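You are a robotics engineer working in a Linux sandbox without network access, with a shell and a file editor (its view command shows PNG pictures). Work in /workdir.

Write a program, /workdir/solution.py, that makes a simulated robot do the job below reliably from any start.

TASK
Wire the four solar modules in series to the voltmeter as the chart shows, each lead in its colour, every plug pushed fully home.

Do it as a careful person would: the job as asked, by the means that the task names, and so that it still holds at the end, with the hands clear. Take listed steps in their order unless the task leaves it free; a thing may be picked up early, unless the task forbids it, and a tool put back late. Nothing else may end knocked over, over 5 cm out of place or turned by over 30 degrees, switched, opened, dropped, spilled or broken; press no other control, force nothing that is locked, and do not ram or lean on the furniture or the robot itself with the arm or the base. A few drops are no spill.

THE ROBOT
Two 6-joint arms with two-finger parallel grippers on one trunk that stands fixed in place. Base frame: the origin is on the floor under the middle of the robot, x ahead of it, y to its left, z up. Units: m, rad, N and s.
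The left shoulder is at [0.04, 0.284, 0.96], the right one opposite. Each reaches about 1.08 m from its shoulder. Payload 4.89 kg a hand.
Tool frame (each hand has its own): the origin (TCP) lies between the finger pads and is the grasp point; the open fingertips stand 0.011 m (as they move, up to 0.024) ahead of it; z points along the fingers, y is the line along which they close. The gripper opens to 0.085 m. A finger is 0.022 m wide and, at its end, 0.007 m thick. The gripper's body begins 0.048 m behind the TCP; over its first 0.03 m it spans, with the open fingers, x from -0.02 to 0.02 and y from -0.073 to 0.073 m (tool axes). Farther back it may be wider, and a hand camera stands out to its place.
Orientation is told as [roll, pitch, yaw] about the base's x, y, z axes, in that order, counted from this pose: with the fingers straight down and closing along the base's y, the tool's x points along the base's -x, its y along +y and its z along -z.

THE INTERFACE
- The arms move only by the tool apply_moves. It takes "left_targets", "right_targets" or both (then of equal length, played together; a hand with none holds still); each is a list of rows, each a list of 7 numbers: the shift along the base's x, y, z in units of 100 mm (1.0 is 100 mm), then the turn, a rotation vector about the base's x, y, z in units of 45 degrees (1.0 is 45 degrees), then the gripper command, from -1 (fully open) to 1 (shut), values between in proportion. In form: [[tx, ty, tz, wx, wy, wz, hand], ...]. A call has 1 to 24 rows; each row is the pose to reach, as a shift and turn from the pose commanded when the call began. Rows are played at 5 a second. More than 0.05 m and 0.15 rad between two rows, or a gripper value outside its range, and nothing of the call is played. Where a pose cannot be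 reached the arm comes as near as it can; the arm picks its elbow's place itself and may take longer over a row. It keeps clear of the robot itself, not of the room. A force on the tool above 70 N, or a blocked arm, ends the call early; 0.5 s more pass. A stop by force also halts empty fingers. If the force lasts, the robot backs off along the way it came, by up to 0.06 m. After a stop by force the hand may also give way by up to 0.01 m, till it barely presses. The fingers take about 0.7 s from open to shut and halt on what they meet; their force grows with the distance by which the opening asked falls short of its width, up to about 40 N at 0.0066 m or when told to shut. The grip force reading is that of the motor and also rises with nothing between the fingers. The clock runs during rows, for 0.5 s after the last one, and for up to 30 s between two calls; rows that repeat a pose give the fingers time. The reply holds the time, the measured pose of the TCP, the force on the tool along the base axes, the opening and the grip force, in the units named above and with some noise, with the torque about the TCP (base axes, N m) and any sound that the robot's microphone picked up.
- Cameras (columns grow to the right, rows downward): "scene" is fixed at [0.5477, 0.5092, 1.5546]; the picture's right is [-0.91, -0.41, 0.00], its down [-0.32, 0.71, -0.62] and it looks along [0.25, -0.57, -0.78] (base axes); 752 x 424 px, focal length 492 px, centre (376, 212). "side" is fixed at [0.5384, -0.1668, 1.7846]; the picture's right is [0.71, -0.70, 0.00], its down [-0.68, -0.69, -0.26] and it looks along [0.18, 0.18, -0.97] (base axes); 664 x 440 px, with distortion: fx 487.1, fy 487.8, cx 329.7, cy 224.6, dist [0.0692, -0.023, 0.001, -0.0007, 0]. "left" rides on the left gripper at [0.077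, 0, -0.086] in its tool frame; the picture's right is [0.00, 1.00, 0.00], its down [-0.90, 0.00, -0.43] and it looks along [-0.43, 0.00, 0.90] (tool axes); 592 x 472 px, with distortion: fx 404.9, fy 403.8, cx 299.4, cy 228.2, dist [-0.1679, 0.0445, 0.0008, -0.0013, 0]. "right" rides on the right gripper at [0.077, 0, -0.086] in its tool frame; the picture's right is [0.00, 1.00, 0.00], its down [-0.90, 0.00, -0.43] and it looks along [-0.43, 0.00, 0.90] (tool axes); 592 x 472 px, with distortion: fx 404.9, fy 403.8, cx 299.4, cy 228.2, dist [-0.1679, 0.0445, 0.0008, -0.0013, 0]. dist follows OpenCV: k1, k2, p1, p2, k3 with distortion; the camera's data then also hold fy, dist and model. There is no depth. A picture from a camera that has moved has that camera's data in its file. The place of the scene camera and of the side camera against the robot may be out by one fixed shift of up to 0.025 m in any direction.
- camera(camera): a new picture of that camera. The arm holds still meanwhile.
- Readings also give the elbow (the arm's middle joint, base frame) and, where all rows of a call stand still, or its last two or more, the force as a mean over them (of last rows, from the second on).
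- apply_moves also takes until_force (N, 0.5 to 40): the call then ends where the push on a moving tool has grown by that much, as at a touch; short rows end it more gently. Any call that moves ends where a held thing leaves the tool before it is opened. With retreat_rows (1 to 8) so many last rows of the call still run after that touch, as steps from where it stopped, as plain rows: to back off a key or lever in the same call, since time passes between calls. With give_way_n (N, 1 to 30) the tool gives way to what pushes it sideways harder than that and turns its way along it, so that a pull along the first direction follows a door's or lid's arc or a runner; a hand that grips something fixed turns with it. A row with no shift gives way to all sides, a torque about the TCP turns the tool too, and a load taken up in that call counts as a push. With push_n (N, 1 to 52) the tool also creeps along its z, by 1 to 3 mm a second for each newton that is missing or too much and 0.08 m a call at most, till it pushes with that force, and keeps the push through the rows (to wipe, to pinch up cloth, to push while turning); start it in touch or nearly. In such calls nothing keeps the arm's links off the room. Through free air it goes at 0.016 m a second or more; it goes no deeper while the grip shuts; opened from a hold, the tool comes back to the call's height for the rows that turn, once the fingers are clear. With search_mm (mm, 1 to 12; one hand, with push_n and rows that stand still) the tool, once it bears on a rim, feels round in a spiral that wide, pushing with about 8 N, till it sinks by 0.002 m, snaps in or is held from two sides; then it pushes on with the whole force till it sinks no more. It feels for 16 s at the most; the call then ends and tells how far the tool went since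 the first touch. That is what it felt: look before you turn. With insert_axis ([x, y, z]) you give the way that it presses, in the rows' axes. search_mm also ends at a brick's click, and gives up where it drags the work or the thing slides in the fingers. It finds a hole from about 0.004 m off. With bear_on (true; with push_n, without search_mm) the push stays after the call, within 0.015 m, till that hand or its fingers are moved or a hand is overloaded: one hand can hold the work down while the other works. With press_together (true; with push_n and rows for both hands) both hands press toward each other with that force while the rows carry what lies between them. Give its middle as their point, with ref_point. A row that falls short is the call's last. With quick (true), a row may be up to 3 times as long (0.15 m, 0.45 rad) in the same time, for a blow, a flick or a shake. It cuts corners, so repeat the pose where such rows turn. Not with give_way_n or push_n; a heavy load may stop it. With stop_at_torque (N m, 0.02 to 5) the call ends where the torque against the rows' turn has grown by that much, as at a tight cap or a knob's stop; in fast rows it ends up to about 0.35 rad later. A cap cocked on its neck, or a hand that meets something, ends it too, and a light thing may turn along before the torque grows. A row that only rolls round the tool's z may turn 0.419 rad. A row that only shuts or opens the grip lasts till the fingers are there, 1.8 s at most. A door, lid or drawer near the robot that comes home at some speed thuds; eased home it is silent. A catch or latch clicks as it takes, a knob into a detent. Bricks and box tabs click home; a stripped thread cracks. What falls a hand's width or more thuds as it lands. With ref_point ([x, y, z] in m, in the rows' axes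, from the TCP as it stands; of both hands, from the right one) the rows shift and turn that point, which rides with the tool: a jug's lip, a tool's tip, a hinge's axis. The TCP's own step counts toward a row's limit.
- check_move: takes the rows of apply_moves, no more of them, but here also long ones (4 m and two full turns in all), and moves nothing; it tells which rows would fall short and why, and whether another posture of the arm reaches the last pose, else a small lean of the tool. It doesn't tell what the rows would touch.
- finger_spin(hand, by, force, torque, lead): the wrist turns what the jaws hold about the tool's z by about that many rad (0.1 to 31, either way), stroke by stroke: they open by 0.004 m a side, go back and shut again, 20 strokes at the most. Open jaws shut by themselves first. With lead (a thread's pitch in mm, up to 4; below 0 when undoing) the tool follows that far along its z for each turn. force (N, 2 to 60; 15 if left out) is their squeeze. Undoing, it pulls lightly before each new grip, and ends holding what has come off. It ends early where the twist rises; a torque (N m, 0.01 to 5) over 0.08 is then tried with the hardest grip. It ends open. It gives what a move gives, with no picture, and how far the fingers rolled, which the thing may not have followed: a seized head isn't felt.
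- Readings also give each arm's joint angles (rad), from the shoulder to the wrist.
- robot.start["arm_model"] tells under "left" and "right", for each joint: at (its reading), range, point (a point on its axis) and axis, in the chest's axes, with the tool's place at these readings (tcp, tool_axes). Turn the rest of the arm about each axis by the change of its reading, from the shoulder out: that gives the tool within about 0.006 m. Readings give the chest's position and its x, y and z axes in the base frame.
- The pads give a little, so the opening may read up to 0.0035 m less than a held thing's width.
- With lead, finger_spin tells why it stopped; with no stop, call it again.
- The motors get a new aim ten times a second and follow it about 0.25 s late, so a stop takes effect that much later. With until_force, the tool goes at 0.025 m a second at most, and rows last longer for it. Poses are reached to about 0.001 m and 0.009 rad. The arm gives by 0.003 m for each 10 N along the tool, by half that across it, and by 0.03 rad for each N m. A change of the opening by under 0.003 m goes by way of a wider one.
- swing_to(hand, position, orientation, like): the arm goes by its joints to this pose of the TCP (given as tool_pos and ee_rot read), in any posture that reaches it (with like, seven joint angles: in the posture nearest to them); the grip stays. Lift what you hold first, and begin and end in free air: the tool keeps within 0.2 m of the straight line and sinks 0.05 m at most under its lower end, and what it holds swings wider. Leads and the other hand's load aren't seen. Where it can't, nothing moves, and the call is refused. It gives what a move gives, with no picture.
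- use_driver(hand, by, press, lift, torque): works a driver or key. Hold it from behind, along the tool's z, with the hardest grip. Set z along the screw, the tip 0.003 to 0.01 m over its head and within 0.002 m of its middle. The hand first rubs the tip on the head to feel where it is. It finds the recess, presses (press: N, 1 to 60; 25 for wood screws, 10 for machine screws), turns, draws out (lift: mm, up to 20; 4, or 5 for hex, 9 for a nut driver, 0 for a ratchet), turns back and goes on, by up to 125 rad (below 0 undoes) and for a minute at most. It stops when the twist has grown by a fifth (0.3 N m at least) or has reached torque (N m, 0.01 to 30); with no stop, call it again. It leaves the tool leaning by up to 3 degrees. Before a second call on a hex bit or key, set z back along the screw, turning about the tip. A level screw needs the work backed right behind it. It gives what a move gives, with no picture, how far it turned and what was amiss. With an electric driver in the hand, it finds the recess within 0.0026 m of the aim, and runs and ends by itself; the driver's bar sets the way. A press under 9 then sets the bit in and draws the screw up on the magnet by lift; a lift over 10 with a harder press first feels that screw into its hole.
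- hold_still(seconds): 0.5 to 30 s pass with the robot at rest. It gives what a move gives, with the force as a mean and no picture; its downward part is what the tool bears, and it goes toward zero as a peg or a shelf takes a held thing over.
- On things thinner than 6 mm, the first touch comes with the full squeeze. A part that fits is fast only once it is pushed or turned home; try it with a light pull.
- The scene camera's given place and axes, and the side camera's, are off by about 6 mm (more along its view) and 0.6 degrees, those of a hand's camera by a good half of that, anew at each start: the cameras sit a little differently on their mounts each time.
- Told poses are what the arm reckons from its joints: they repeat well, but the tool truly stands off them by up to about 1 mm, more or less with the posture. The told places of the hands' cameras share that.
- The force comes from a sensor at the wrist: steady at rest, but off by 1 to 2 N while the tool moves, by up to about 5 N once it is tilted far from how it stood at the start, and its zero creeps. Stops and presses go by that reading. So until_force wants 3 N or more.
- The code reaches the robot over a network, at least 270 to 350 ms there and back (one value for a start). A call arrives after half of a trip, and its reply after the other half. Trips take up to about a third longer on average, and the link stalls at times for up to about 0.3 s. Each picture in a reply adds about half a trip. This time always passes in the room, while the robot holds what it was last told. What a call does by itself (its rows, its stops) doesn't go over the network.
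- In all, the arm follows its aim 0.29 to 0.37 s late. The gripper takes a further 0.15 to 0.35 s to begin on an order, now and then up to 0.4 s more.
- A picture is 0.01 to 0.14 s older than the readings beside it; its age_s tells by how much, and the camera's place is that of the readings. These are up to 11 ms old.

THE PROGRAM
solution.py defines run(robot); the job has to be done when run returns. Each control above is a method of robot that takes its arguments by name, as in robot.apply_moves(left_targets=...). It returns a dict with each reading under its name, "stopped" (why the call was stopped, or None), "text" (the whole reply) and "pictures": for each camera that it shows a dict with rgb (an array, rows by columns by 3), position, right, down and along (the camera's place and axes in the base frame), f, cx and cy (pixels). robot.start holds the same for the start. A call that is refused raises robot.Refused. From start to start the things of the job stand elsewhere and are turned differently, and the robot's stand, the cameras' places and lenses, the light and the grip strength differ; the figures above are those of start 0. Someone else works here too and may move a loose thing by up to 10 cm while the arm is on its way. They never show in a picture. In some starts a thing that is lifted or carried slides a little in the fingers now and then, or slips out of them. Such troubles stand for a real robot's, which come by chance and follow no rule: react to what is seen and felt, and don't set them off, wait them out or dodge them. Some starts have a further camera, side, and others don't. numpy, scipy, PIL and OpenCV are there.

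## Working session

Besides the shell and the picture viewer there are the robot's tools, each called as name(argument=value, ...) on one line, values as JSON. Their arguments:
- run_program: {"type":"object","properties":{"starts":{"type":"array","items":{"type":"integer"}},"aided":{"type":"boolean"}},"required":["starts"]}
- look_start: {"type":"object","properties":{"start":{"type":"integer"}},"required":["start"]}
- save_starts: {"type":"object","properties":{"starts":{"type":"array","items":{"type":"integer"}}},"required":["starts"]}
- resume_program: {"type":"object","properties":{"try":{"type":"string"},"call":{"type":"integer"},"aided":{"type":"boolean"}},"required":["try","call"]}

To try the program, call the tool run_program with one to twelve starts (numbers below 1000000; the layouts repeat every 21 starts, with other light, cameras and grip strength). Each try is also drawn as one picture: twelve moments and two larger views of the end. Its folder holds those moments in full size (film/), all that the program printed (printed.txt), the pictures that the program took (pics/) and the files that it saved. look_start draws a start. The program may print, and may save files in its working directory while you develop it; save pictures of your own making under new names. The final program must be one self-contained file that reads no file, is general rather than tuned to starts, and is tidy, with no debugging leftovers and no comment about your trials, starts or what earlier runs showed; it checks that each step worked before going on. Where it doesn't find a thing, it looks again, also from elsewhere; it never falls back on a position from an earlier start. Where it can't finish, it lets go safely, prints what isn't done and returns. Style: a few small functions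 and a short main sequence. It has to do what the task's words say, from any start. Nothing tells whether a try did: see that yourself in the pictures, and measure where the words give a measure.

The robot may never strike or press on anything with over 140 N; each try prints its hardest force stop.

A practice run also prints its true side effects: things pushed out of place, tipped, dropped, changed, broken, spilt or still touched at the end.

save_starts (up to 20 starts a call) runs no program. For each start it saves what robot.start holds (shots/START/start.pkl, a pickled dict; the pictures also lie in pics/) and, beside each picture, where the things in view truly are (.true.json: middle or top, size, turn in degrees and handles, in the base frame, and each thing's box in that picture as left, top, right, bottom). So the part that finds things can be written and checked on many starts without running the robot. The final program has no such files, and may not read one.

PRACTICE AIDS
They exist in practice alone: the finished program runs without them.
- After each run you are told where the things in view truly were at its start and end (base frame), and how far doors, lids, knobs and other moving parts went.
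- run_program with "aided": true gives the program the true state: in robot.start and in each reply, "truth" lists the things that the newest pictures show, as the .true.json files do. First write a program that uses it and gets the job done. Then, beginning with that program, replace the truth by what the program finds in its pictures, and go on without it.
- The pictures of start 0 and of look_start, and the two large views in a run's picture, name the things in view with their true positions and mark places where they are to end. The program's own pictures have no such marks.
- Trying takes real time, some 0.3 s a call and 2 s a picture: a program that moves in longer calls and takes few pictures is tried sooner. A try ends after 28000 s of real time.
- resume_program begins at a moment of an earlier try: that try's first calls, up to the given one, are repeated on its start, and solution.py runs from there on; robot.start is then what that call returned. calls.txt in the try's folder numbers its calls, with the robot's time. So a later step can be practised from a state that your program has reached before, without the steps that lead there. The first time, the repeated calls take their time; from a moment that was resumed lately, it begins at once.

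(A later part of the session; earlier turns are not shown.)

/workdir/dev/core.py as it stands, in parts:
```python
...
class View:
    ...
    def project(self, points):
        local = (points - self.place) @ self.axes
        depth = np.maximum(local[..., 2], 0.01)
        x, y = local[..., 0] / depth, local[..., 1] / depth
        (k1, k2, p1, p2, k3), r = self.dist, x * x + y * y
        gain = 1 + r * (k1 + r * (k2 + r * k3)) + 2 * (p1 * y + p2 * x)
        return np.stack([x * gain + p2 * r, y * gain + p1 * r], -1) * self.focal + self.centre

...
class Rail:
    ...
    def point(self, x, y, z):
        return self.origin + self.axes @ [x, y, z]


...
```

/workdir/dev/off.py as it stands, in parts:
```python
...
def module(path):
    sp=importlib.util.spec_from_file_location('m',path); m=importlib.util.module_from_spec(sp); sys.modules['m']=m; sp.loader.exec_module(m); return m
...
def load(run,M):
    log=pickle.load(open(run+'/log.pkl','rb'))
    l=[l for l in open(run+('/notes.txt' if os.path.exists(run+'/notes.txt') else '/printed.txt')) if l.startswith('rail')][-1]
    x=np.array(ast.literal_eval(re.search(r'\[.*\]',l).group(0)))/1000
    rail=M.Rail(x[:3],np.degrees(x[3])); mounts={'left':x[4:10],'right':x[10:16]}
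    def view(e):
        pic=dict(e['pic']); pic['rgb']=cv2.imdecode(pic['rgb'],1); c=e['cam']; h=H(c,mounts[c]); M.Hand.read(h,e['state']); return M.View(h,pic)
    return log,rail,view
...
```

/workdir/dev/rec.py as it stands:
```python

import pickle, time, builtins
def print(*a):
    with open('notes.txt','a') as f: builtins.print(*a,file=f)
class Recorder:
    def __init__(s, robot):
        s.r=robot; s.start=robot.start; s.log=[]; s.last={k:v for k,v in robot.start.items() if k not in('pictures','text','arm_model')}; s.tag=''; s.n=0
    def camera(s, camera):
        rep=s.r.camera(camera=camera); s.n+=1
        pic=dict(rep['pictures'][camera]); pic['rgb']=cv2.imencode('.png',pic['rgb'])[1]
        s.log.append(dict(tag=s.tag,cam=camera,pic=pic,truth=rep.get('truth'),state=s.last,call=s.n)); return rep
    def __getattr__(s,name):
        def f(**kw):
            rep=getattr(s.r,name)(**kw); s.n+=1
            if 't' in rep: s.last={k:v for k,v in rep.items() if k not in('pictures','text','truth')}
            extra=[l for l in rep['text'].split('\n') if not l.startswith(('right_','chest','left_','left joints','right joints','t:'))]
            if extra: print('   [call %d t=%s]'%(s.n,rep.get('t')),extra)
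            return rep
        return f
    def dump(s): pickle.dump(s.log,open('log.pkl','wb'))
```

View /workdir/tmp/m.png

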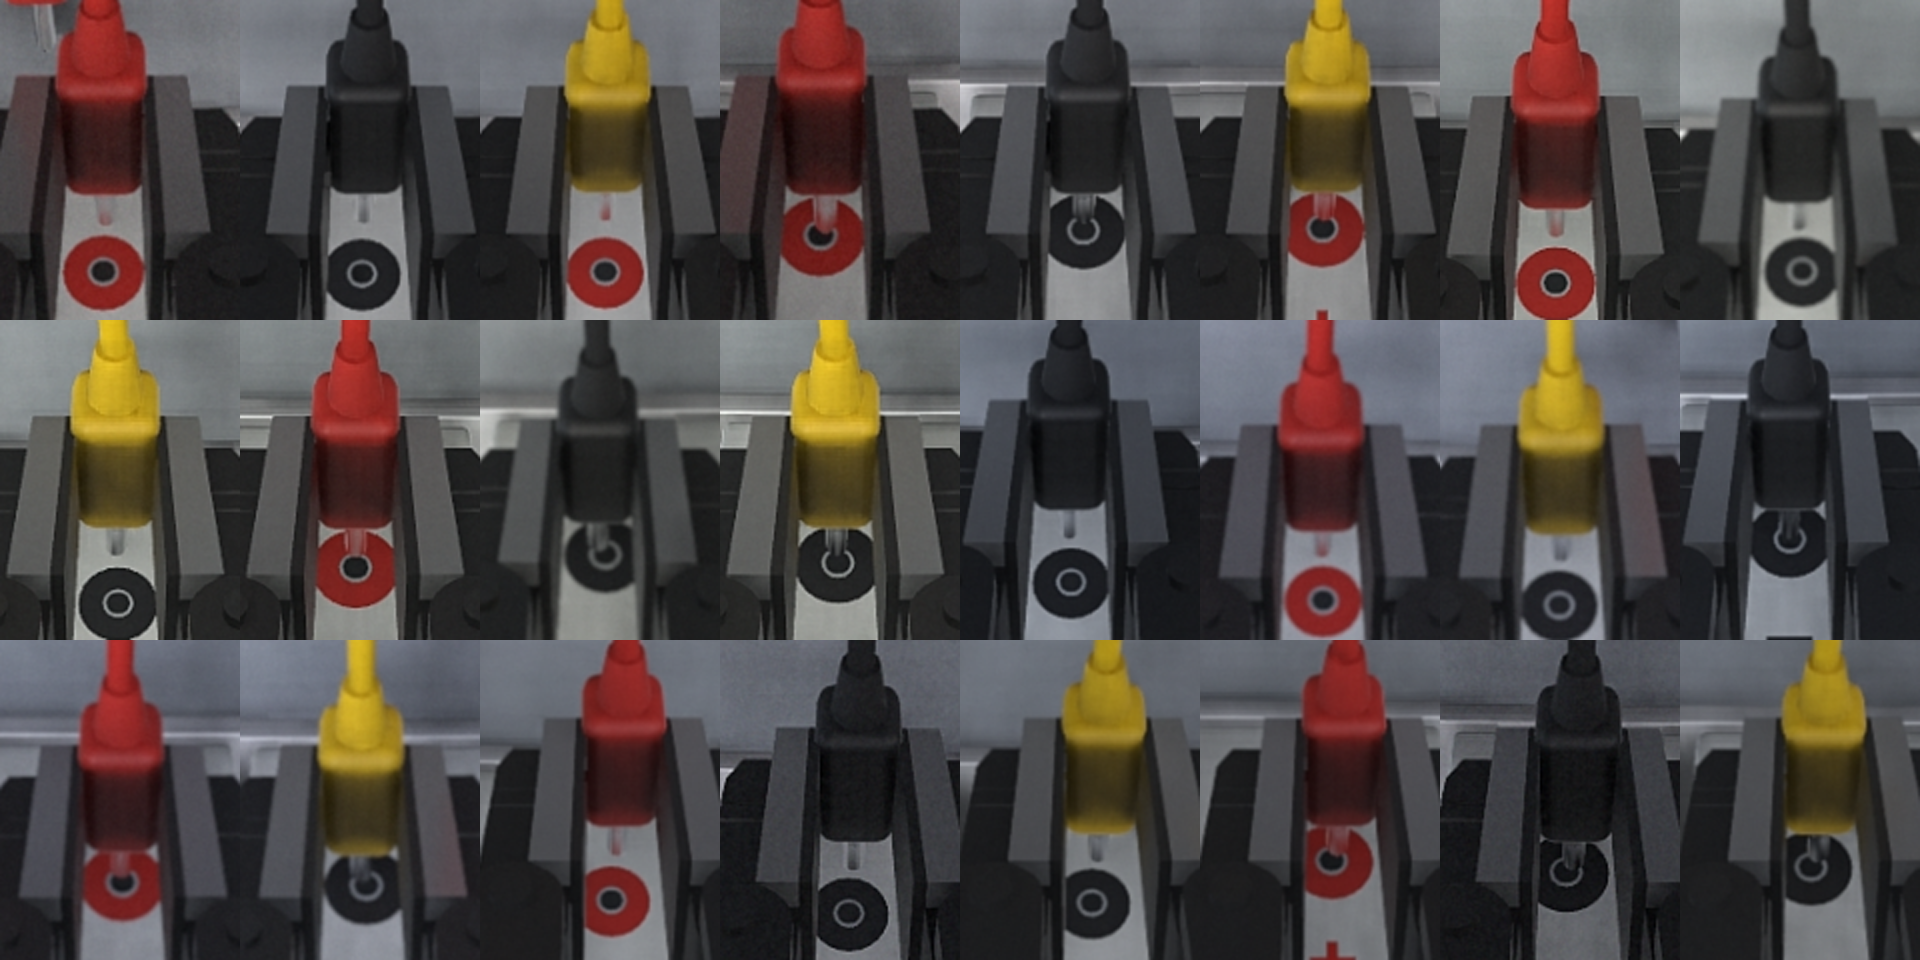

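```bash
cd /workdir; sed -i "s/'t:'))/'t:','head pan'))/" dev/rec.py; sed -n '/call 9[0-9] /,/call 11[0-9] /p' runs/006_start2/notes.txt | cut -c1-170 | head; cat > tmp/a.py <<'E'
import sys,glob,json; sys.path.insert(0,'dev')
from off import *
np.set_printoptions(precision=2,suppress=True,linewidth=150)
M=module('dev/core.py'); D={}
for d in sorted(glob.glob('runs/00[56]*')):
    log,rail,view=load(d,M)
    for e in log:
        if e['tag'] not in('survey','hover'): continue
        v=view(e); wb=np.median(v.rgb[:290],axis=(0,1)); D.setdefault('table',[]).append([*wb,0])
        pts=[(t['name'],np.array(t['centre'])+[-0.004,0,0.005]) for t in e['truth'] if 'plug' in t['name']]+[('orange',rail.point(0,0,0.02)),('white',rail.point(0,0.127,0.02)),('white',rail.point(0,-0.127,0.02))]
        for n,p in pts:
            u,w=v.project(p)
            if 5<u<587 and 5<w<290:
                r,g,b=v.rgb[int(w)-1:int(w)+2,int(u)-1:int(u)+2].mean((0,1))/wb
                D.setdefault(n,[]).append([r,g/r,b/r,(g-b)/max(r-b,.05)])
for k,v in D.items(): print(k,len(v)); print(np.percentile(v,[1,5,50,95,99],axis=0).T)
E
python3 tmp/a.py
```

```text
3 right ('yellow plug', [0.82, -0.129, 0.747], -86.0, 90) -> 7 -1.35 0.77 call 96 190
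 grip 0.0127 [-2.   1.3 -0.3]
   [call 103 t=154.2] ['stopped in row 6 (right hand): the held thing left the tool; the commanded pose is now the measured one']
 held 0.0 [-1.7  1.4 -0.5] ('yellow plug', [0.886, -0.254, 0.782], -90.0, 90) [ 0.8451 -0.1876  0.782 ]
 end ('yellow plug', [0.886, -0.254, 0.782], -90.0, 90) [ 0.8854 -0.1879  0.7819]
4 left ('yellow plug', [0.823, 0.136, 0.746], -93.0, 90) -> 1 0.24 0.767 call 115 213
table 379
[[116.   129.   157.   183.   192.22]
 [118.78 132.   162.   186.   192.  ]
 [121.9  134.9  168.   189.   199.22]
 [  0.     0.     0.     0.     0.  ]]
red plug 303
[[0.97 1.1  1.25 1.37 1.39]
 [0.26 0.28 0.3  0.37 0.62]
 [0.19 0.23 0.27 0.32 0.35]
 [0.03 0.04 0.05 0.06 0.56]]
yellow plug 1119
[[1.19 1.23 1.37 1.55 1.65]
 [0.79 0.8  0.81 0.86 0.88]
 [0.15 0.17 0.2  0.27 0.31]
 [0.75 0.75 0.77 0.8  0.85]]
black plug 316
[[ 0.27  0.3   0.36  0.41  0.44]
 [ 0.96  0.97  0.99  1.02  1.03]
 [ 0.95  0.96  0.99  1.03  1.05]
 [-0.19 -0.15  0.01  0.15  0.24]]
white 26
[[ 0.34  0.64  1.02  1.59  1.75]
 [ 0.88  0.91  1.    1.05  1.07]
 [ 0.23  0.41  0.97  1.05  1.07]
 [-0.22 -0.12  0.52  0.86  0.87]]
orange 17
[[0.88 0.9  0.97 1.07 1.1 ]
 [0.56 0.57 0.58 0.61 0.62]
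 [0.23 0.24 0.27 0.3  0.3 ]
 [0.41 0.41 0.43 0.44 0.45]]
```

```bash
cd /workdir; cp dev/core.py dev/core_old.py; cat > dev/p1_base.py <<'E'
"""Wires four solar modules in series to the voltmeter.

Places are given in the rail's frame: its origin is on the table below the middle of the
sockets, x points into the sockets, y to the left and z up.
"""
import itertools
from dataclasses import dataclass, replace

import cv2
import numpy as np
from scipy import ndimage
from scipy.optimize import least_squares
from scipy.spatial.distance import cdist
from scipy.spatial.transform import Rotation

MM = 0.001
IN, LEFT, UP = np.eye(3)

# The sockets from left to right, and the chart.
NAMES = ["1+", "1-", "2+", "2-", "V+", "V-", "3+", "3-", "4+", "4-"]
SOCKETS = {name: np.array([0, 284 - 127 * (k // 2) - 60 * (k % 2), 42]) * MM for k, name in enumerate(NAMES)}
CHART = {("1-", "2+"): "yellow", ("3-", "4+"): "yellow", ("2-", "3+"): "yellow",
         ("1+", "V+"): "red", ("V-", "4-"): "black"}

# A plug, along its axis from the middle of its body.
TAIL, FRONT, TIP, HALF_WIDTH = -25 * MM, 15 * MM, 33 * MM, 6.5 * MM
WIRE_LENGTH = 0.37

WIDE, NARROW = 0.085, 0.026


def unit(vectors):
    return vectors / np.linalg.norm(vectors, axis=-1, keepdims=True)


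def turn(yaw=0.0, pitch=0.0, roll=0.0):
    """Axes turned by so many degrees; a positive pitch raises x."""
    return Rotation.from_euler("xyz", [roll, -pitch, yaw], degrees=True).as_matrix()


def tool_axes(yaw=0.0, tilt=0.0, roll=0.0):
    """The tool's axes with the fingers down, leaning forward by tilt."""
    return turn(yaw, tilt, roll) @ np.diag([-1.0, 1.0, -1.0])


def grid(*axes):
    return np.stack(np.meshgrid(*axes, indexing="ij"), -1).reshape(-1, len(axes))


def sample(image, pixels):
    return ndimage.map_coordinates(image, [pixels[..., 1], pixels[..., 0]], order=1, mode="nearest")


class Hand:
    """An arm with its own measure of the rail's frame (x, y, z, yaw) and of how its camera sits."""

    def __init__(self, robot, name, side):
        self.robot, self.name, self.side = robot, name, side
        self.frame, self.mount, self.gap = np.zeros(4), np.zeros(6), WIDE
        self.read(robot.start)

    def read(self, reply):
        self.reply, self.to_base = reply, turn(np.degrees(self.frame[3]))
        angles = Rotation.from_euler("xyz", reply[self.name + "_ee_rot"])
        self.place = (reply[self.name + "_tool_pos"] - self.frame[:3]) @ self.to_base
        self.axes = self.to_base.T @ angles.as_matrix() @ tool_axes()
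        self.force, self.opening = reply[self.name + "_ft_force"] @ self.to_base, reply[self.name + "_opening"]

    def row(self, shift=np.zeros(3), rotation=np.zeros(3)):
        return np.r_[self.to_base @ shift * 10, self.to_base @ rotation * 4 / np.pi, 1 - 2 * self.gap / WIDE].tolist()

    def rows(self, poses, step=0.04, least=1):
        rows, place, axes = [], self.place, self.axes
        for next_place, next_axes in poses:
            shift, rotation = next_place - place, Rotation.from_matrix(next_axes @ axes.T).as_rotvec()
            count = int(np.ceil(max(least, np.linalg.norm(shift) / step, np.linalg.norm(rotation) / 0.13)))
            for part in np.arange(1, count + 1) / count:
                turned = Rotation.from_rotvec(part * rotation) * Rotation.from_matrix(axes @ self.axes.T)
                rows.append(self.row(place + part * shift - self.place, turned.as_rotvec()))
            place, axes = next_place, next_axes
        return rows

    def play(self, rows, **options):
        """Plays the rows; False if something stopped the arm."""
        self.read(self.robot.apply_moves(**{self.name + "_targets": rows}, **options))
        return not self.reply["stopped"]

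    def move(self, *poses, step=0.04, **options):
        """Goes through the poses (place, axes) and settles; False if something stopped the arm."""
        rows = self.rows(poses, step)
        if len(rows) <= 22:
            return self.play(rows + rows[-1:] * 2, **options)
        if len(poses) == 1:
            halfway = Rotation.from_matrix([self.axes, poses[0][1]]).mean().as_matrix()
            poses = ((self.place + poses[0][0]) / 2, halfway), poses[0]
        return all(self.move(pose, step=step, **options) for pose in poses)

    def grip(self, gap):
        self.gap = gap
        self.play([self.row()])

    def look(self):
        return View(self, self.robot.camera(camera=self.name)["pictures"][self.name])


class View:
    """A picture from a hand's camera."""

    def __init__(self, hand, picture):
        self.picture, self.maps = picture, {}
        self.rgb = np.float32(picture["rgb"] / np.median(picture["rgb"][:290], axis=(0, 1)))
        self.size = np.array(self.rgb.shape[1::-1])
        self.focal = np.array([picture["f"], picture.get("fy", picture["f"])])
        self.centre, self.dist = np.array([picture["cx"], picture["cy"]]), np.array(picture.get("dist", np.zeros(5)))
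        self.told = Rotation.from_matrix(np.transpose([picture[k] for k in ("right", "down", "along")])).as_matrix()
        self.locate(hand.frame, hand.mount)
        pads = grid([-11 * MM, 12 * MM], [-hand.opening / 2, hand.opening / 2], [24 * MM - 1.8 * hand.opening ** 2])
        pads = self.project(hand.place + pads @ hand.axes.T)
        self.fingers_from, self.between = pads[:, 1].min() - 5, pads[:2, 0] + [5, -5]

    def locate(self, frame, mount):
        to_base = turn(np.degrees(frame[3]))
        self.place = (self.picture["position"] + self.told @ mount[:3] - frame[:3]) @ to_base
        self.axes = to_base.T @ self.told @ Rotation.from_rotvec(mount[3:]).as_matrix()
        return self

    def project(self, points):
        local = (points - self.place) @ self.axes
        depth = np.maximum(local[..., 2], 0.01)
        x, y = local[..., 0] / depth, local[..., 1] / depth
        (k1, k2, p1, p2, k3), r = self.dist, x * x + y * y
        gain = 1 + r * (k1 + r * (k2 + r * k3)) + 2 * (p1 * y + p2 * x)
        return np.stack([x * gain + p2 * r, y * gain + p1 * r], -1) * self.focal + self.centre

    def ray(self, pixel):
        flat = cv2.undistortPoints(((pixel - self.centre) / self.focal).reshape(1, 1, 2), np.eye(3), self.dist)
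        return unit(self.axes @ np.append(flat, 1))

    def mask(self, colour):
        """Where the picture has that colour, at twice its size."""
        r, g, b = cv2.split(cv2.resize(cv2.GaussianBlur(self.rgb, (0, 0), 0.5), None, fx=2, fy=2))
        if colour == "black":
            ground = cv2.morphologyEx(cv2.blur(g, (9, 9)), cv2.MORPH_CLOSE, np.ones((121, 121)))
            return (np.maximum(r, b) < 0.62 * np.clip(ground, 0.8, 1.2)) & (r - b < 0.3 * r + 0.03)
        low, high = {"red": (-0.3, 0.24), "orange": (0.3, 0.56), "yellow": (0.6, 1.1)}[colour]
        return (r - b > 0.38 * r + 0.04) & (g - b > low * (r - b)) & (g - b < high * (r - b))

    def inside(self, colour, points):
        """How far the points lie inside that colour's outline (m, negative outside), and which are in sight."""
        if colour not in self.maps:
            mask = np.uint8(self.mask(colour))
            inner, outer = (cv2.distanceTransform(m, cv2.DIST_L2, 0) for m in (mask, 1 - mask))
            self.maps[colour] = (inner - outer - mask + 0.5) / 2
        pixels, offsets = self.project(points), points - self.place
        depth = np.maximum(offsets @ self.axes[:, 2], 0.01)
        u, v = pixels[..., 0], pixels[..., 1]
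        seen = ((pixels > 2) & (pixels < self.size - 3)).all(-1)
        seen &= (v < self.fingers_from) | ((u > self.between[0]) & (u < self.between[1]))
        return sample(self.maps[colour], 2 * pixels + 0.5) * depth / self.focal[0], seen


def look_with_both(hands, poses):
    """Takes both hands to their poses together and gives a picture from each."""
    count = max(len(hand.rows([pose])) for hand, pose in zip(hands, poses))
    rows = {hand.name + "_targets": hand.rows([pose], least=count) for hand, pose in zip(hands, poses)}
    reply = hands[0].robot.apply_moves(**{key: (way + way[-1:] * 2)[:24] for key, way in rows.items()})
    for hand in hands:
        hand.read(reply)
    return [hand.look() for hand in hands]


E
cat > dev/p3_see.py <<'E'
@dataclass(eq=False)
class Plug:
    colour: str
    place: np.ndarray
    axes: np.ndarray
    socket: str = None

    def along(self, distances):
        return self.place + np.multiply.outer(distances, self.axes[:, 0])

    @property
    def yaw(self):
        return np.degrees(np.arctan2(self.axes[1, 0], self.axes[0, 0]))

    @property
    def pitch(self):
        return np.degrees(np.arcsin(self.axes[2, 0]))


def solid(views, colour, points):
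    """How deep the points lie inside the colour in all the views that show them."""
    depths, seen = zip(*(view.inside(colour, points) for view in views))
    return np.where(np.any(seen, 0), np.where(seen, depths, 1).min(0), -1)


def plug_misfit(views, colour, places, axes):
    """How unlike a plug the colour is at each place (rows) in each attitude (columns)."""
    inner = np.array([[x, 0, 6] for x in (-9, -4.5, 0, 4.5, 9)] + [[-19, 0, 3.5], [-23, 0, 2.7], [-28, 0, 1.5], [-33, 0, 0]]
                     + [[x, y, 2.5] for x in (-12.5, -4, 4, 12.5) for y in (-4, 4)]) * MM
    outer = np.array([[x, y, 0] for x in (-21, -12, -4, 4, 12) for y in (-11, 11)]
                     + [[x, y, 0] for x in (21, 27) for y in (-5, 0, 5)] + [[-22, -6, 0], [-22, 6, 0]]) * MM
    model = np.vstack([inner * [1, 1, 0], outer])
    depth = solid(views, colour, places[:, None, None] + model @ np.transpose(axes, (0, 2, 1)))
    missing = np.clip(inner[:, 2] - depth[..., :len(inner)], 0, 5 * MM)
    extra = np.clip(depth[..., len(inner):] + 2 * MM, 0, 4 * MM)
    return (2 * missing.mean(-1) + extra.mean(-1)) / MM


def outline(view, plug):
    """Points of the plug (in its own axes) and how far inside its outline in the view each lies."""
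    corners = grid([-12.8, 12.8], [-4.3, 4.3], [-4.3, 4.3]) * MM
    ring = corners[cv2.convexHull(np.float32(view.project(plug.place + corners @ plug.axes.T)), returnPoints=False)[:, 0]]
    rim = np.vstack([np.linspace(a, b, 1 + int(np.linalg.norm(b - a) / (4 * MM)), endpoint=False)
                     for a, b in zip(ring, np.roll(ring, 1, 0))])
    rim = rim[(rim[:, 0] > -12.7 * MM) | (np.abs(rim[:, 1]) > 4.2 * MM)]
    return np.vstack([rim, np.outer([-20, -22, -24], IN) * MM]), np.r_[np.full(len(rim), 2.2), 3.3, 3.0, 2.6] * MM


def fit_plug(views, plug, doubt=(10, 10, 5, 10, 15, 20)):
    """Fits the plug's outline to the views; doubt is how far it may be off, in mm and degrees in its own axes."""
    doubt = np.r_[np.multiply(doubt[:3], MM), np.radians(doubt[3:])]

    def moved(x):
        return replace(plug, place=plug.place + plug.axes @ x[:3], axes=plug.axes @ Rotation.from_rotvec(x[3:]).as_matrix())

    def misfit(x, outlines, softness):
        guess, errors = moved(x), [x / doubt]
        for view, (points, wanted) in zip(views, outlines):
            pixel = np.linalg.norm(view.place - plug.place) / view.focal[0]
            error = (view.inside(plug.colour, guess.place + points @ guess.axes.T)[0] - wanted) / (0.3 * MM + pixel / 2)
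            errors.append(error / np.hypot(1, error / softness))
        return np.concatenate(errors)

    views, x = [view for view in views if view.inside(plug.colour, plug.along([TAIL, FRONT]))[1].all()], np.zeros(6)
    for softness in (4, 1.5):
        x = least_squares(misfit, x, args=([outline(view, moved(x)) for view in views], softness), x_scale=doubt, max_nfev=20).x
    return moved(x)


def find_plugs(views, colour, count):
    """The count likeliest loose plugs of that colour, or fewer if the views show no more."""
    places = grid(np.arange(-0.42, -0.015, 4 * MM), np.arange(-0.6, 0.6, 4 * MM), np.arange(7, 50, 9) * MM)
    places = places[(places[:, 0] < -0.04) | (places[:, 2] < 0.02)]
    depth = solid(views, colour, places)
    places = places[np.argsort(-depth)[:min(600, 1 + np.sum(depth > 3.5 * MM))]]
    attitudes = np.array([turn(yaw) for yaw in range(0, 360, 10)])
    misfit = plug_misfit(views, colour, places, attitudes) + 10 * places[:, 2:]
    found = []
    while len(found) < count + 2 and misfit.min() < 4:
        k, a = np.unravel_index(misfit.argmin(), misfit.shape)
        fits = [fit_plug(views, Plug(colour, places[k], attitudes[a] @ turn(yaw))) for yaw in (0, 180)]
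        scores = [plug_misfit(views, colour, plug.place[None], plug.axes[None]).item() for plug in fits]
        found.append((min(scores), fits[np.argmin(scores)]))
        found[-1][1].scores = scores #DEV
        misfit[cdist(places, np.vstack([places[k], found[-1][1].along([-FRONT, 0, FRONT])])).min(1) < 11 * MM] = np.inf
    plugs = []
    for score, plug in sorted(found, key=lambda entry: entry[0]):
        if score < 2.5 and all(np.linalg.norm((plug.place - other.place)[:2]) > 11 * MM for other in plugs):
            plugs.append(plug)
    find_plugs.rest = plugs[count:] #DEV
    return plugs[:count]


E
cat > dev/off.py <<'E'
import os,sys,glob,pickle,re,cv2,numpy as np,types,ast,time
np.set_printoptions(precision=2,suppress=True,linewidth=170)
def module(*parts):
    m=types.ModuleType('m'); sys.modules['m']=m
    parts=parts or sorted(glob.glob('/workdir/dev/p[0-9]_*.py'))
    src=''.join(open(p).read() for p in parts); open('/workdir/tmp/_m.py','w').write(src)
    exec(compile(src,'/workdir/tmp/_m.py','exec'),m.__dict__); m.note=lambda *a:None; m.tag=lambda *a:None; return m
def load(run,M):
    log=pickle.load(open(run+'/log.pkl','rb'))
    lines=list(open(run+('/notes.txt' if os.path.exists(run+'/notes.txt') else '/printed.txt')))
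    vec=lambda l:np.array(ast.literal_eval(re.search(r'\[.*\]',l).group(0)))/1000
    old=[l for l in lines if l.startswith('rail')]
    if old:
        x=vec(old[-1]); f=x[:4]-[0,0,0.042,0]; cal={'left':np.r_[f,x[4:10]],'right':np.r_[f,x[10:]]}
    else: cal={n:vec([l for l in lines if l.startswith('cal '+n)][-1]) for n in('left','right')}
    start=pickle.load(open('/workdir/shots/0/start.pkl','rb'))
    def hand(c,state=None):
        h=M.Hand(types.SimpleNamespace(start=start),c,1 if c=='left' else -1); h.frame,h.mount=cal[c][:4],cal[c][4:]; h.read(state or start); return h
    def view(e):
        pic=dict(e['pic']); pic['rgb']=cv2.imdecode(pic['rgb'],1); h=hand(e['cam'],e['state']); v=M.View(h,pic); v.hand=h; return v
    y=round((cal['left'][1]+0.03)/0.05)*0.05-0.03
    view.hand=hand
    return log,np.array([0.8968,y,0.74]),view
def truth(es,origin):
    leads={}
    for e in es:
        key=None
        for t in e['truth']:
            if t['name'].endswith('lead'): key=(t['name'].split()[0],tuple(t['centre'])); key=next((k for k in leads if k[0]==key[0] and np.linalg.norm(np.subtract(k[1],key[1]))<0.004),key); leads.setdefault(key,[])
            elif t['name'].endswith('plug') and key and t['name'].startswith(key[0]):
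                if all(np.linalg.norm(np.subtract(t['centre'],q['centre']))>0.005 for v in leads.values() for q in v): leads[key].append(t)
    out=[]
    for i,(k,v) in enumerate(leads.items()):
        for t in v:
            yaw=(t['yaw']+90+180)%360-180; p=np.radians(t['tilt']-90); a=np.radians(yaw); d=np.array([np.cos(a)*np.cos(p),np.sin(a)*np.cos(p),np.sin(p)])
            c=np.array(t['centre']); c[2]=np.mean(t['foot_top_z']+[c[2]]); c=c-0.004*d-origin
            out.append(dict(colour=k[0],lead=i,place=c,yaw=yaw,pitch=t['tilt']-90,seated=bool(c[0]>-0.035 and c[2]>0.035)))
    return out
def surveys(log):
    out=[];cur=[]
    for e in log+[{'tag':''}]:
        if e['tag']=='survey':
            cur.append(e)
            if len(cur)==4: out.append(cur); cur=[]
        else: cur=[]
    return out
def top(vs,res=0.0015,z=0.005):
    xs=np.arange(0.03,-0.35,-res); ys=np.arange(0.48,-0.48,-res); P=np.stack(np.meshgrid(xs,ys,[z],indexing='ij'),-1)[:,:,0]
    out=np.zeros(P.shape,np.uint8); best=np.full(P.shape[:2],1e9)
    for v in vs:
        uv=v.project(P).astype(np.float32); im=cv2.remap(getattr(v,'canvas',v.picture['rgb']),uv[...,0],uv[...,1],cv2.INTER_LINEAR)
        c=np.abs(uv[...,0]-300)+1000*((uv[...,1]<0)|((uv[...,1]>290)&(np.abs(uv[...,0]-300)>120)))
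        out[c<best]=im[c<best]; best=np.minimum(best,c)
    return out[...,::-1].copy(), lambda p:(int(round((0.48-p[1])/res)),int(round((0.03-p[0])/res)))
def tile(ims,cols,name='/workdir/tmp/m.png',sc=1):
    ims=list(ims)
    while len(ims)%cols: ims.append(np.zeros_like(ims[0]))
    im=np.vstack([np.hstack(ims[i:i+cols]) for i in range(0,len(ims),cols)])
    cv2.imwrite(name,cv2.resize(im,None,fx=sc,fy=sc,interpolation=cv2.INTER_AREA) if sc!=1 else im)
E
cat > tmp/t_plugs.py <<'E'
import sys; sys.path.insert(0,'dev')
from off import *
from multiprocessing import Pool
M=module(); cv2.setNumThreads(1)
def one(d):
    log,org,view=load(d,M); E=[]; msgs=[]
    for i,es in enumerate(surveys(log)):
        vs=[view(e) for e in es]; T=truth(es,org); t0=time.process_time()
        for c in('red','yellow','black'):
            tt=[t for t in T if t['colour']==c and not t['seated']]
            if not tt: continue
            ps=M.find_plugs(vs,c,len(tt))
            for p in M.find_plugs.rest: msgs.append((d,i,c,'rest',(p.place*1000).round(),np.round(p.scores,2)))
            for t in tt:
                p=min(ps,key=lambda p:np.linalg.norm(p.place-t['place']),default=None)
                if p is None or np.linalg.norm(p.place-t['place'])>0.006 or abs((p.yaw-t['yaw']+180)%360-180)>10: msgs.append((d,i,c,'MISS',(t['place']*1000).round(),t['yaw'],t['pitch'],p and ((p.place*1000).round(),round(p.yaw),np.round(p.scores,2)))); continue
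                E.append([c=='black',*(p.place-t['place'])*1000,p.yaw-t['yaw'],p.pitch-t['pitch'],min(p.scores),abs(p.scores[0]-p.scores[1]),time.process_time()-t0])
    return E,msgs
if __name__=='__main__':
    R=Pool(2).map(one,sorted(sum([glob.glob(a) for a in sys.argv[1:]],[])),1)
    for r in R:
        for m in r[1]: print(*m)
    E=np.array(sum([r[0] for r in R],[]))
    for b in(0,1): print((E[:,0]==b).sum()); print(np.percentile(E[E[:,0]==b,1:],[0,2,16,50,84,98,100],axis=0))
E
export OMP_NUM_THREADS=1 OPENBLAS_NUM_THREADS=1; time python3 tmp/t_plugs.py 'runs/00[56]*' | tail -60
```

```text
runs/005_start4 3 red MISS [-185.  238.    6.] -5.0 0 (array([-178.,  318.,    7.]), -5, array([0.44, 3.14]))
runs/005_start4 3 yellow rest [  -0. -159.   20.] [1.94 1.2 ]
runs/005_start4 4 yellow rest [  -1. -159.   20.] [1.92 1.21]
runs/005_start4 5 yellow rest [-40. -98.  11.] [1.06 3.  ]
runs/005_start4 5 yellow rest [  -6. -159.   19.] [3.09 1.49]
runs/005_start4 5 yellow MISS [-37. -99.   6.] 11.0 0 (array([-60., -74.,   7.]), -15, array([0.03, 1.58]))
runs/005_start4 7 yellow rest [-1. 95. 20.] [1.91 1.36]
runs/005_start4 7 yellow rest [  -7. -160.   19.] [3.29 1.66]
runs/005_start4 10 red MISS [-164.  233.    6.] -48.0 0 None
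runs/005_start4 11 red MISS [-164.  233.    6.] -48.0 0 None
runs/005_start4 11 black MISS [ -60. -250.    6.] -14.0 0 None
runs/005_start4 12 red MISS [-164.  233.    6.] -48.0 0 None
runs/006_start12 0 red rest [-48. 345.  42.] [1.57 1.72]
runs/006_start12 3 black MISS [ -69. -265.    6.] -17.0 0 None
runs/006_start14 4 yellow rest [  1. 160.  21.] [2.39 0.88]
runs/006_start15 3 red MISS [-80. 245.   6.] 8.0 0 None
runs/006_start15 4 red MISS [-80. 245.   6.] 8.0 0 None
runs/006_start15 4 yellow rest [-69.  -9.   6.] [0.42 3.15]
runs/006_start15 4 yellow MISS [-69.  -9.   6.] 25.0 0 (array([-103.,   64.,    6.]), 24, array([0.29, 2.96]))
runs/006_start16 0 red MISS [-172.  170.    6.] 11.0 0 (array([-187.,  249.,    7.]), 11, array([0.33, 3.03]))
runs/006_start16 4 yellow rest [ -3. 160.  20.] [1.8  1.39]
runs/006_start16 4 black rest [-17. 136.  17.] [1.72 3.91]
runs/006_start16 4 black rest [-16. 109.  16.] [2.28 3.24]
runs/006_start18 4 red MISS [-64. 183.   6.] -15.0 0 None
runs/006_start18 4 yellow rest [  1. 159.  20.] [1.82 0.65]
runs/006_start3 0 black rest [ -47. -288.   35.] [1.11 1.07]
runs/006_start3 4 black MISS [ -38. -205.    6.] 2.0 0 (array([ -33., -202.,   -1.]), 2, array([1.56, 3.41]))
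runs/006_start5 0 black rest [-20. 102.  15.] [2.01 2.8 ]
runs/006_start5 1 black rest [-23. 102.  18.] [2.19 3.85]
runs/006_start5 2 red rest [-60. 295.   5.] [0.27 3.09]
runs/006_start5 2 red MISS [-59. 295.   6.] 42.0 0 (array([ -2., 282.,  20.]), 1, array([1.46, 0.23]))
runs/006_start5 2 black rest [-16. 106.   7.] [1.95 2.04]
runs/006_start5 3 red rest [ -4. 282.  17.] [1.52 0.51]
runs/006_start5 3 black rest [-16. 106.   6.] [1.88 3.23]
runs/006_start5 4 red rest [-59. 294.   7.] [0.32 2.67]
runs/006_start5 4 red MISS [-59. 295.   6.] 44.0 0 (array([ -2., 281.,  19.]), 2, array([1.55, 0.06]))
runs/006_start5 4 black rest [-16. 105.  17.] [2.19 2.74]
runs/006_start5 4 black rest [-16. 131.  17.] [2.39 5.89]
runs/006_start6 2 black rest [  -5. -281.   19.] [4.39 1.53]
runs/006_start6 3 black rest [  -4. -281.   18.] [4.67 2.26]
runs/006_start8 1 black MISS [ -41. -278.    6.] -22.0 0 (array([ -40., -275.,    5.]), 166, array([0.93, 2.52]))
runs/006_start8 2 black rest [  -9. -277.   -0.] [1.38 1.68]
runs/006_start8 3 black rest [ -57. -280.   44.] [1.8  3.45]
runs/006_start8 4 black rest [ -58. -280.   44.] [1.91 4.38]
404
[[ -2.4   -1.3   -3.4   -2.97 -10.24   0.03   0.1    0.3 ]
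 [ -1.19  -0.93  -0.93  -2.03  -6.29   0.05   1.12   0.33]
 [ -0.77  -0.21  -0.07  -0.64  -2.99   0.1    1.76   0.45]
 [ -0.31   0.55   0.6    0.05  -1.17   0.2    2.6    1.14]
 [  0.14   1.07   1.09   0.9    0.37   0.41   2.77   1.45]
 [  0.87   1.64   1.75   2.42   2.28   1.18   2.88   1.9 ]
 [  1.79   1.8    2.84   3.56   3.81   1.61   3.13   2.  ]]
105
[[-2.29 -0.77 -2.87 -3.04 -7.64  0.    0.1   0.57]
 [-1.   -0.42 -2.67 -1.89 -5.9   0.    0.78  0.83]
 [-0.59  0.22 -2.03 -0.64 -4.04  0.02  1.61  1.18]
 [ 0.05  0.72 -1.29  0.57 -1.09  0.08  2.63  1.7 ]
 [ 0.83  1.12 -0.44  2.11  3.33  0.44  2.87  2.04]
 [ 1.69  2.53  1.98  4.59  7.75  1.26  3.84  2.63]
 [ 1.81  3.4   3.72  5.58  9.54  2.09  5.09  2.82]]
real	1m7.849s
user	2m6.312s
sys	0m3.311s
```

```bash
cd /workdir; cat > tmp/crop.py <<'E'
import sys; sys.path.insert(0,'dev')
from off import *
M=module(); ims=[]
for a in sys.argv[1:]:
    d,i,c,x,y=a.split(','); log,org,view=load('runs/'+d,M); p=np.array([float(x),float(y),6.5])/1000
    for e in surveys(log)[int(i)]:
        v=view(e); uv=v.project(p); print(a,uv.round(),v.inside(c,p[None]),v.between,v.fingers_from)
        im=cv2.resize(v.picture['rgb'][...,::-1],None,fx=4,fy=4,interpolation=cv2.INTER_CUBIC); m=cv2.resize(np.uint8(v.mask(c)),None,fx=2,fy=2,interpolation=0)
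        cv2.drawContours(im,cv2.findContours(m,cv2.RETR_LIST,1)[0],-1,(255,0,0),1)
        ims.append(cv2.getRectSubPix(im,(240,300),tuple(map(float,uv*4+1.5))))
tile(ims,8)
E
python3 tmp/crop.py 005_start4,10,red,-164,233 006_start12,3,black,-69,-265 006_start15,3,red,-80,245 006_start16,0,red,-172,170 006_start3,4,black,-38,-205 006_start8,1,black,-41,-278 005_start4,5,yellow,-37,-99 006_start5,2,black,-16,106 | head -12
```

```text
005_start4,10,red,-164,233 [399. 193.] (array([0.01]), array([ True])) [177.89 434.83] 282.3673810489068
005_start4,10,red,-164,233 [578. 198.] (array([0.]), array([ True])) [160.98 417.04] 281.7093511130659
005_start4,10,red,-164,233 [223. 179.] (array([0.01]), array([ True])) [178.5  434.72] 283.82908052757233
005_start4,10,red,-164,233 [724. 189.] (array([-0.14]), array([False])) [160.21 416.33] 281.6260122069734
006_start12,3,black,-69,-265 [ 11. 261.] (array([0.]), array([ True])) [153.8  420.42] 280.28157479620995
006_start12,3,black,-69,-265 [184. 263.] (array([0.01]), array([ True])) [174.35 427.73] 283.9744062844323
006_start12,3,black,-69,-265 [-138.  257.] (array([-0.01]), array([False])) [155.33 421.13] 281.4432547155182
006_start12,3,black,-69,-265 [347. 264.] (array([0.01]), array([ True])) [173.95 427.06] 283.4832275779664
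006_start15,3,red,-80,245 [397. 256.] (array([0.01]), array([ True])) [175.   426.63] 291.50006551369677
006_start15,3,red,-80,245 [565. 252.] (array([-0.]), array([ True])) [169.85 420.28] 274.56296626668365
006_start15,3,red,-80,245 [233. 255.] (array([0.01]), array([ True])) [174.59 425.99] 290.66655660515266
006_start15,3,red,-80,245 [711. 249.] (array([-0.08]), array([False])) [168.18 418.1 ] 274.76897109941376
```

View /workdir/tmp/m.png

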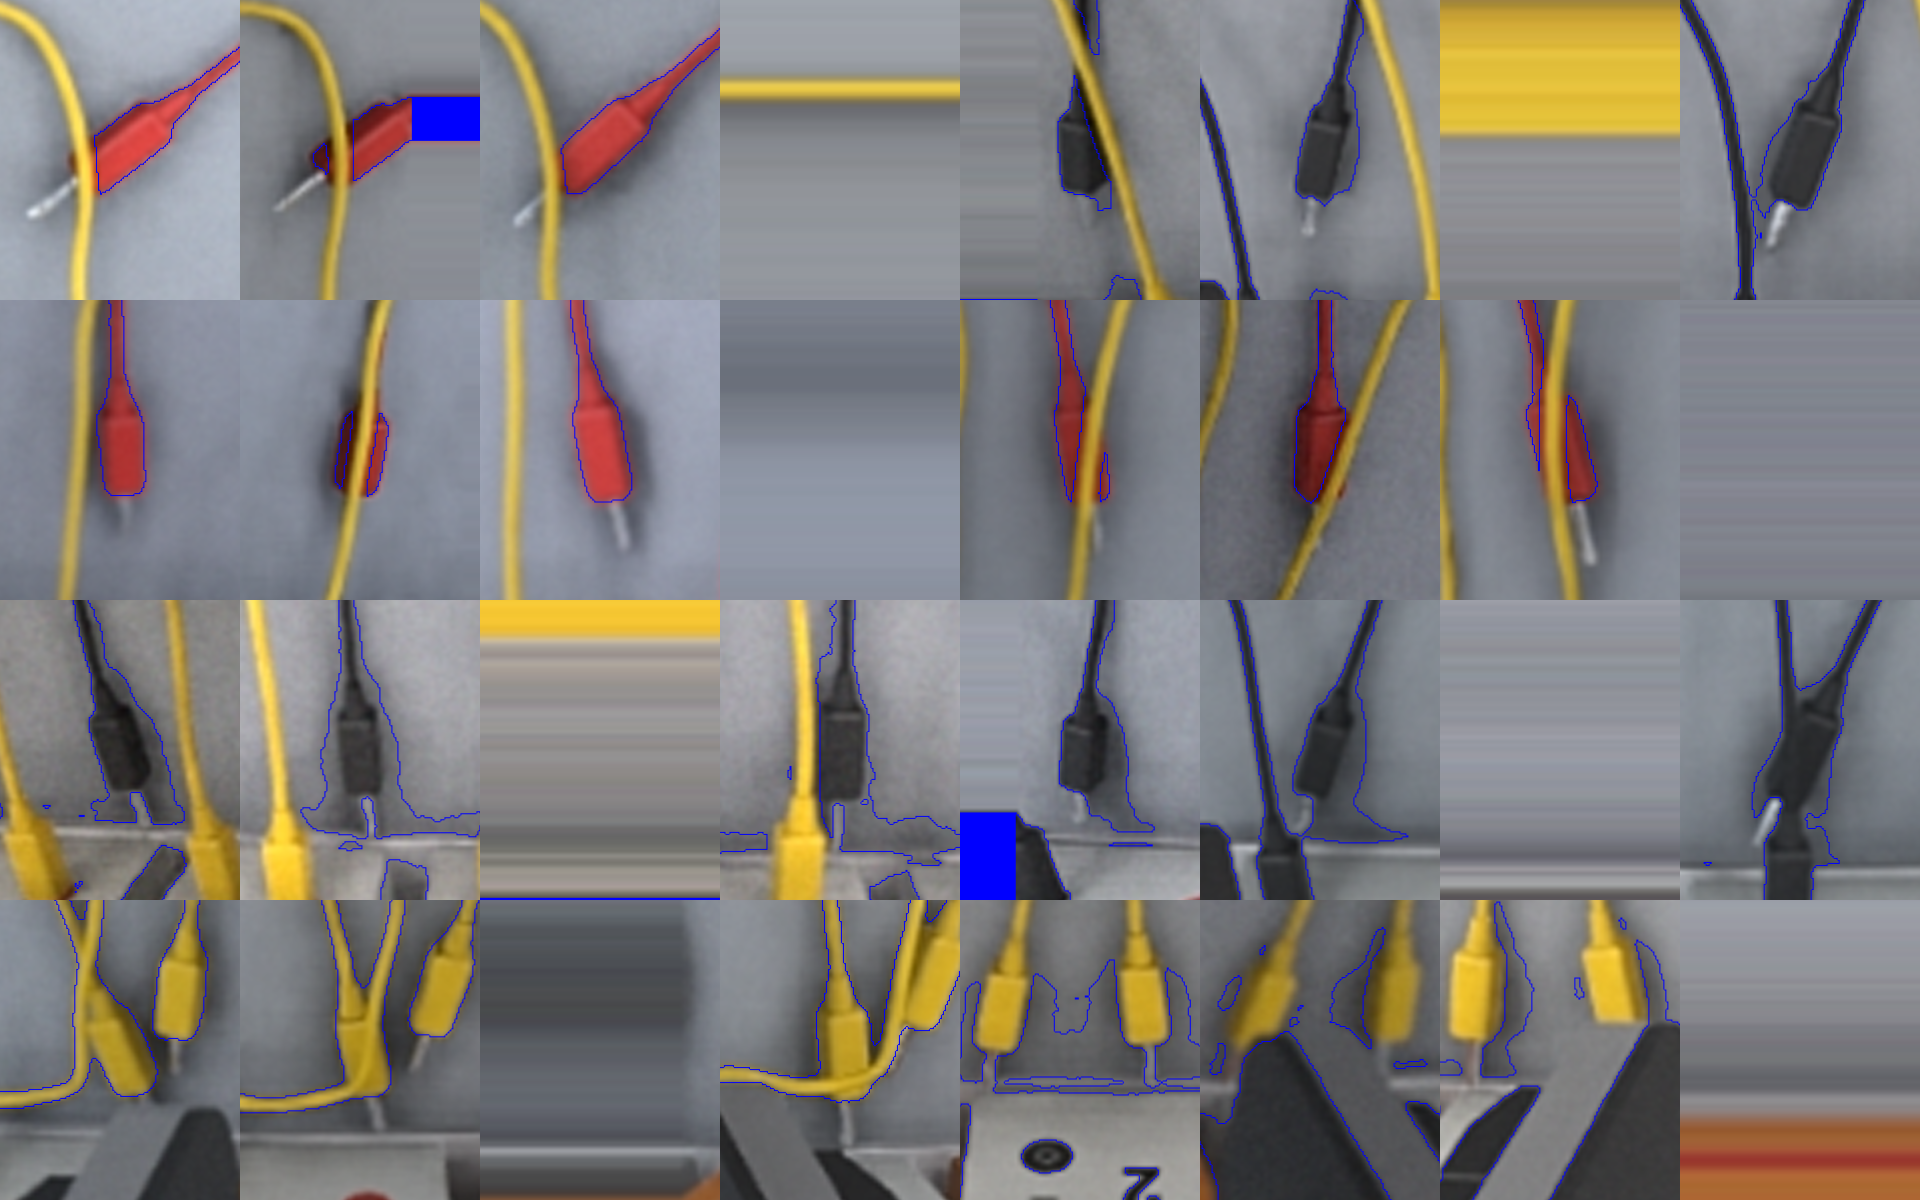

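```bash
cd /workdir; python3 - <<'E'
s=open('dev/p1_base.py').read()
a=s.index('    def mask(self, colour):'); b=s.index('    def inside(self')
s=s[:a]+'''    def tint(self, colour):
        """Where the picture has that colour, at twice its size."""
        r, g, b = cv2.split(cv2.resize(cv2.GaussianBlur(self.rgb, (0, 0), 0.5), None, fx=2, fy=2))
        if colour == "black":
            table = cv2.medianBlur(cv2.convertScaleAbs(g[::8, ::8], alpha=100), 31)
            shade = np.maximum(r, b) / np.clip(cv2.resize(table, g.shape[::-1]) / 100, 0.8, 1.2)
            line = b < 0.72 * cv2.morphologyEx(b, cv2.MORPH_CLOSE, disc(8))
            return ((shade < 0.5) | (line & (shade < 0.68))) & (r - b < 0.3 * r + 0.03)
        low, high = {"red": (-0.3, 0.24), "orange": (0.3, 0.56), "yellow": (0.6, 1.1)}[colour]
        return (r - b > 0.38 * r + 0.04) & (g - b > low * (r - b)) & (g - b < high * (r - b))

    @cached_property
    def depths(self):
        """For each lead colour, the distance to its outline in pixels, bridged where another lead lies across."""
        masks = {colour: cv2.morphologyEx(np.uint8(self.tint(colour)), cv2.MORPH_OPEN, disc(1)) for colour in COLOURS}
        depths = {}
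        for colour, mask in masks.items():
            mask = mask | cv2.morphologyEx(mask, cv2.MORPH_CLOSE, disc(14)) & cv2.dilate(sum(masks.values()) - mask, disc(3))
            inner, outer = (cv2.distanceTransform(part, cv2.DIST_L2, 0) for part in (mask, 1 - mask))
            depths[colour] = (inner - outer - mask + 0.5) / 2
        return depths

'''+s[b:]
a=s.index('        if colour not in self.maps:'); b=s.index('        pixels, offsets = ')
s=s[:a]+s[b:]
s=s.replace('self.maps[colour]','self.depths[colour]').replace('self.picture, self.maps = picture, {}','self.picture = picture')
s=s.replace('from dataclasses import dataclass, replace\n','from dataclasses import dataclass, replace\nfrom functools import cached_property\n')
s=s.replace('''"black"}

# A plug''','''"black"}
COLOURS = sorted(set(CHART.values()))

# A plug''')
s=s.replace('''def sample(image''','''def disc(radius):
    return cv2.getStructuringElement(cv2.MORPH_ELLIPSE, (2 * radius + 1, 2 * radius + 1))


def sample(image''')
open('dev/p1_base.py','w').write(s)
s=open('dev/p3_see.py').read()
s=s.replace('''        if score < 2.5 and all(np.linalg.norm((plug.place - other.place)[:2]) > 11 * MM for other in plugs):''','''        apart = all(np.linalg.norm((plug.place - other.place)[:2]) > 11 * MM for other in plugs)
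        if score < 2.5 and apart and plug.along([TAIL, TIP])[:, 0].max() < 4 * MM:''').replace('count + 2 and','count + 4 and')
open('dev/p3_see.py','w').write(s)
E
sed -i 's/np.uint8(v.mask(c))/np.uint8(v.depths[c]>0)/' tmp/crop.py
export OMP_NUM_THREADS=1 OPENBLAS_NUM_THREADS=1; time python3 tmp/t_plugs.py 'runs/00[56]*' | tail -60
```

```text
runs/005_start1 4 red MISS [-173.  224.    6.] 16.0 0 (array([-137.,  166.,    7.]), 19, array([0.29, 2.84]))
runs/005_start1 5 red MISS [-173.  224.    6.] 16.0 0 (array([-137.,  166.,    7.]), 19, array([0.27, 2.93]))
runs/005_start1 6 red MISS [-173.  224.    6.] 16.0 0 (array([-137.,  166.,    7.]), 19, array([0.36, 2.9 ]))
runs/005_start1 11 black MISS [ -71. -246.    6.] -2.0 0 None
runs/005_start4 1 black MISS [-105. -262.    6.] -33.0 0 (array([-148., -329.,    3.]), -32, array([0.47, 2.94]))
runs/005_start4 2 black MISS [-105. -262.    6.] -33.0 0 (array([-148., -329.,    3.]), -32, array([0.53, 3.16]))
runs/005_start4 3 red MISS [-185.  238.    6.] -5.0 0 (array([-178.,  318.,    7.]), -5, array([0.44, 3.14]))
runs/005_start4 3 black MISS [-105. -262.    6.] -33.0 0 (array([-148., -329.,    3.]), -32, array([0.5, 2. ]))
runs/005_start4 4 black MISS [-105. -262.    6.] -33.0 0 (array([-148., -329.,    4.]), -32, array([0.6 , 2.99]))
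runs/005_start4 10 red MISS [-164.  233.    6.] -48.0 0 None
runs/005_start4 11 red MISS [-164.  233.    6.] -48.0 0 None
runs/005_start4 11 black MISS [ -60. -250.    6.] -14.0 0 None
runs/006_start12 0 red rest [-47. 344.  41.] [1.54 1.68]
runs/006_start12 3 black MISS [ -69. -265.    6.] -17.0 0 None
runs/006_start15 3 red MISS [-80. 245.   6.] 8.0 0 None
runs/006_start15 4 red MISS [-80. 245.   6.] 8.0 0 None
runs/006_start16 0 red MISS [-172.  170.    6.] 11.0 0 (array([-187.,  249.,    7.]), 11, array([0.3 , 3.03]))
runs/006_start18 4 red MISS [-64. 183.   6.] -15.0 0 None
runs/006_start2 3 black MISS [-160. -192.    6.] 59.0 0 None
runs/006_start2 4 black MISS [-160. -192.    6.] 59.0 0 None
runs/006_start3 0 black rest [ -50. -287.   41.] [1.05 2.17]
runs/006_start8 1 black rest [ -55. -281.   43.] [2.49 1.92]
runs/006_start8 2 red rest [-56. 314.  32.] [2.54 1.54]
runs/006_start8 3 red rest [-56. 315.  33.] [2.58 2.15]
runs/006_start8 3 black rest [ -55. -281.   41.] [2.28 1.88]
runs/006_start8 4 red rest [-60. 314.  41.] [3.29 1.68]
runs/006_start8 4 black rest [ -56. -280.   42.] [2.11 2.66]
412
[[ -2.74  -1.29  -3.44  -2.67 -10.55   0.02   0.15   0.94]
 [ -1.2   -0.93  -0.95  -2.02  -6.34   0.05   0.95   1.  ]
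 [ -0.77  -0.22  -0.08  -0.6   -2.9    0.1    1.84   1.35]
 [ -0.32   0.53   0.59   0.06  -1.11   0.21   2.6    1.75]
 [  0.16   1.05   1.09   0.88   0.35   0.43   2.76   2.31]
 [  0.85   1.65   1.85   2.51   2.33   1.26   2.88   2.73]
 [  1.8    1.83   3.22   6.12   5.71   2.44   3.24   2.96]]
103
[[ -1.34  -1.32  -4.39  -3.66 -17.71   0.19   0.28   1.06]
 [ -1.18  -0.75  -3.86  -2.81 -12.69   0.32   0.88   1.14]
 [ -0.26  -0.01  -3.12  -1.49  -6.57   0.48   1.42   1.56]
 [  0.24   0.43  -2.38  -0.17  -3.98   0.72   2.15   1.98]
 [  1.18   1.04  -1.54   0.84  -1.56   1.16   2.56   2.6 ]
 [  2.06   1.55  -0.49   1.54   1.     1.7    2.74   3.12]
 [  3.12   2.12   0.18   2.57   2.39   2.34   2.92   3.2 ]]
real	1m21.639s
user	2m34.825s
sys	0m3.887s
```

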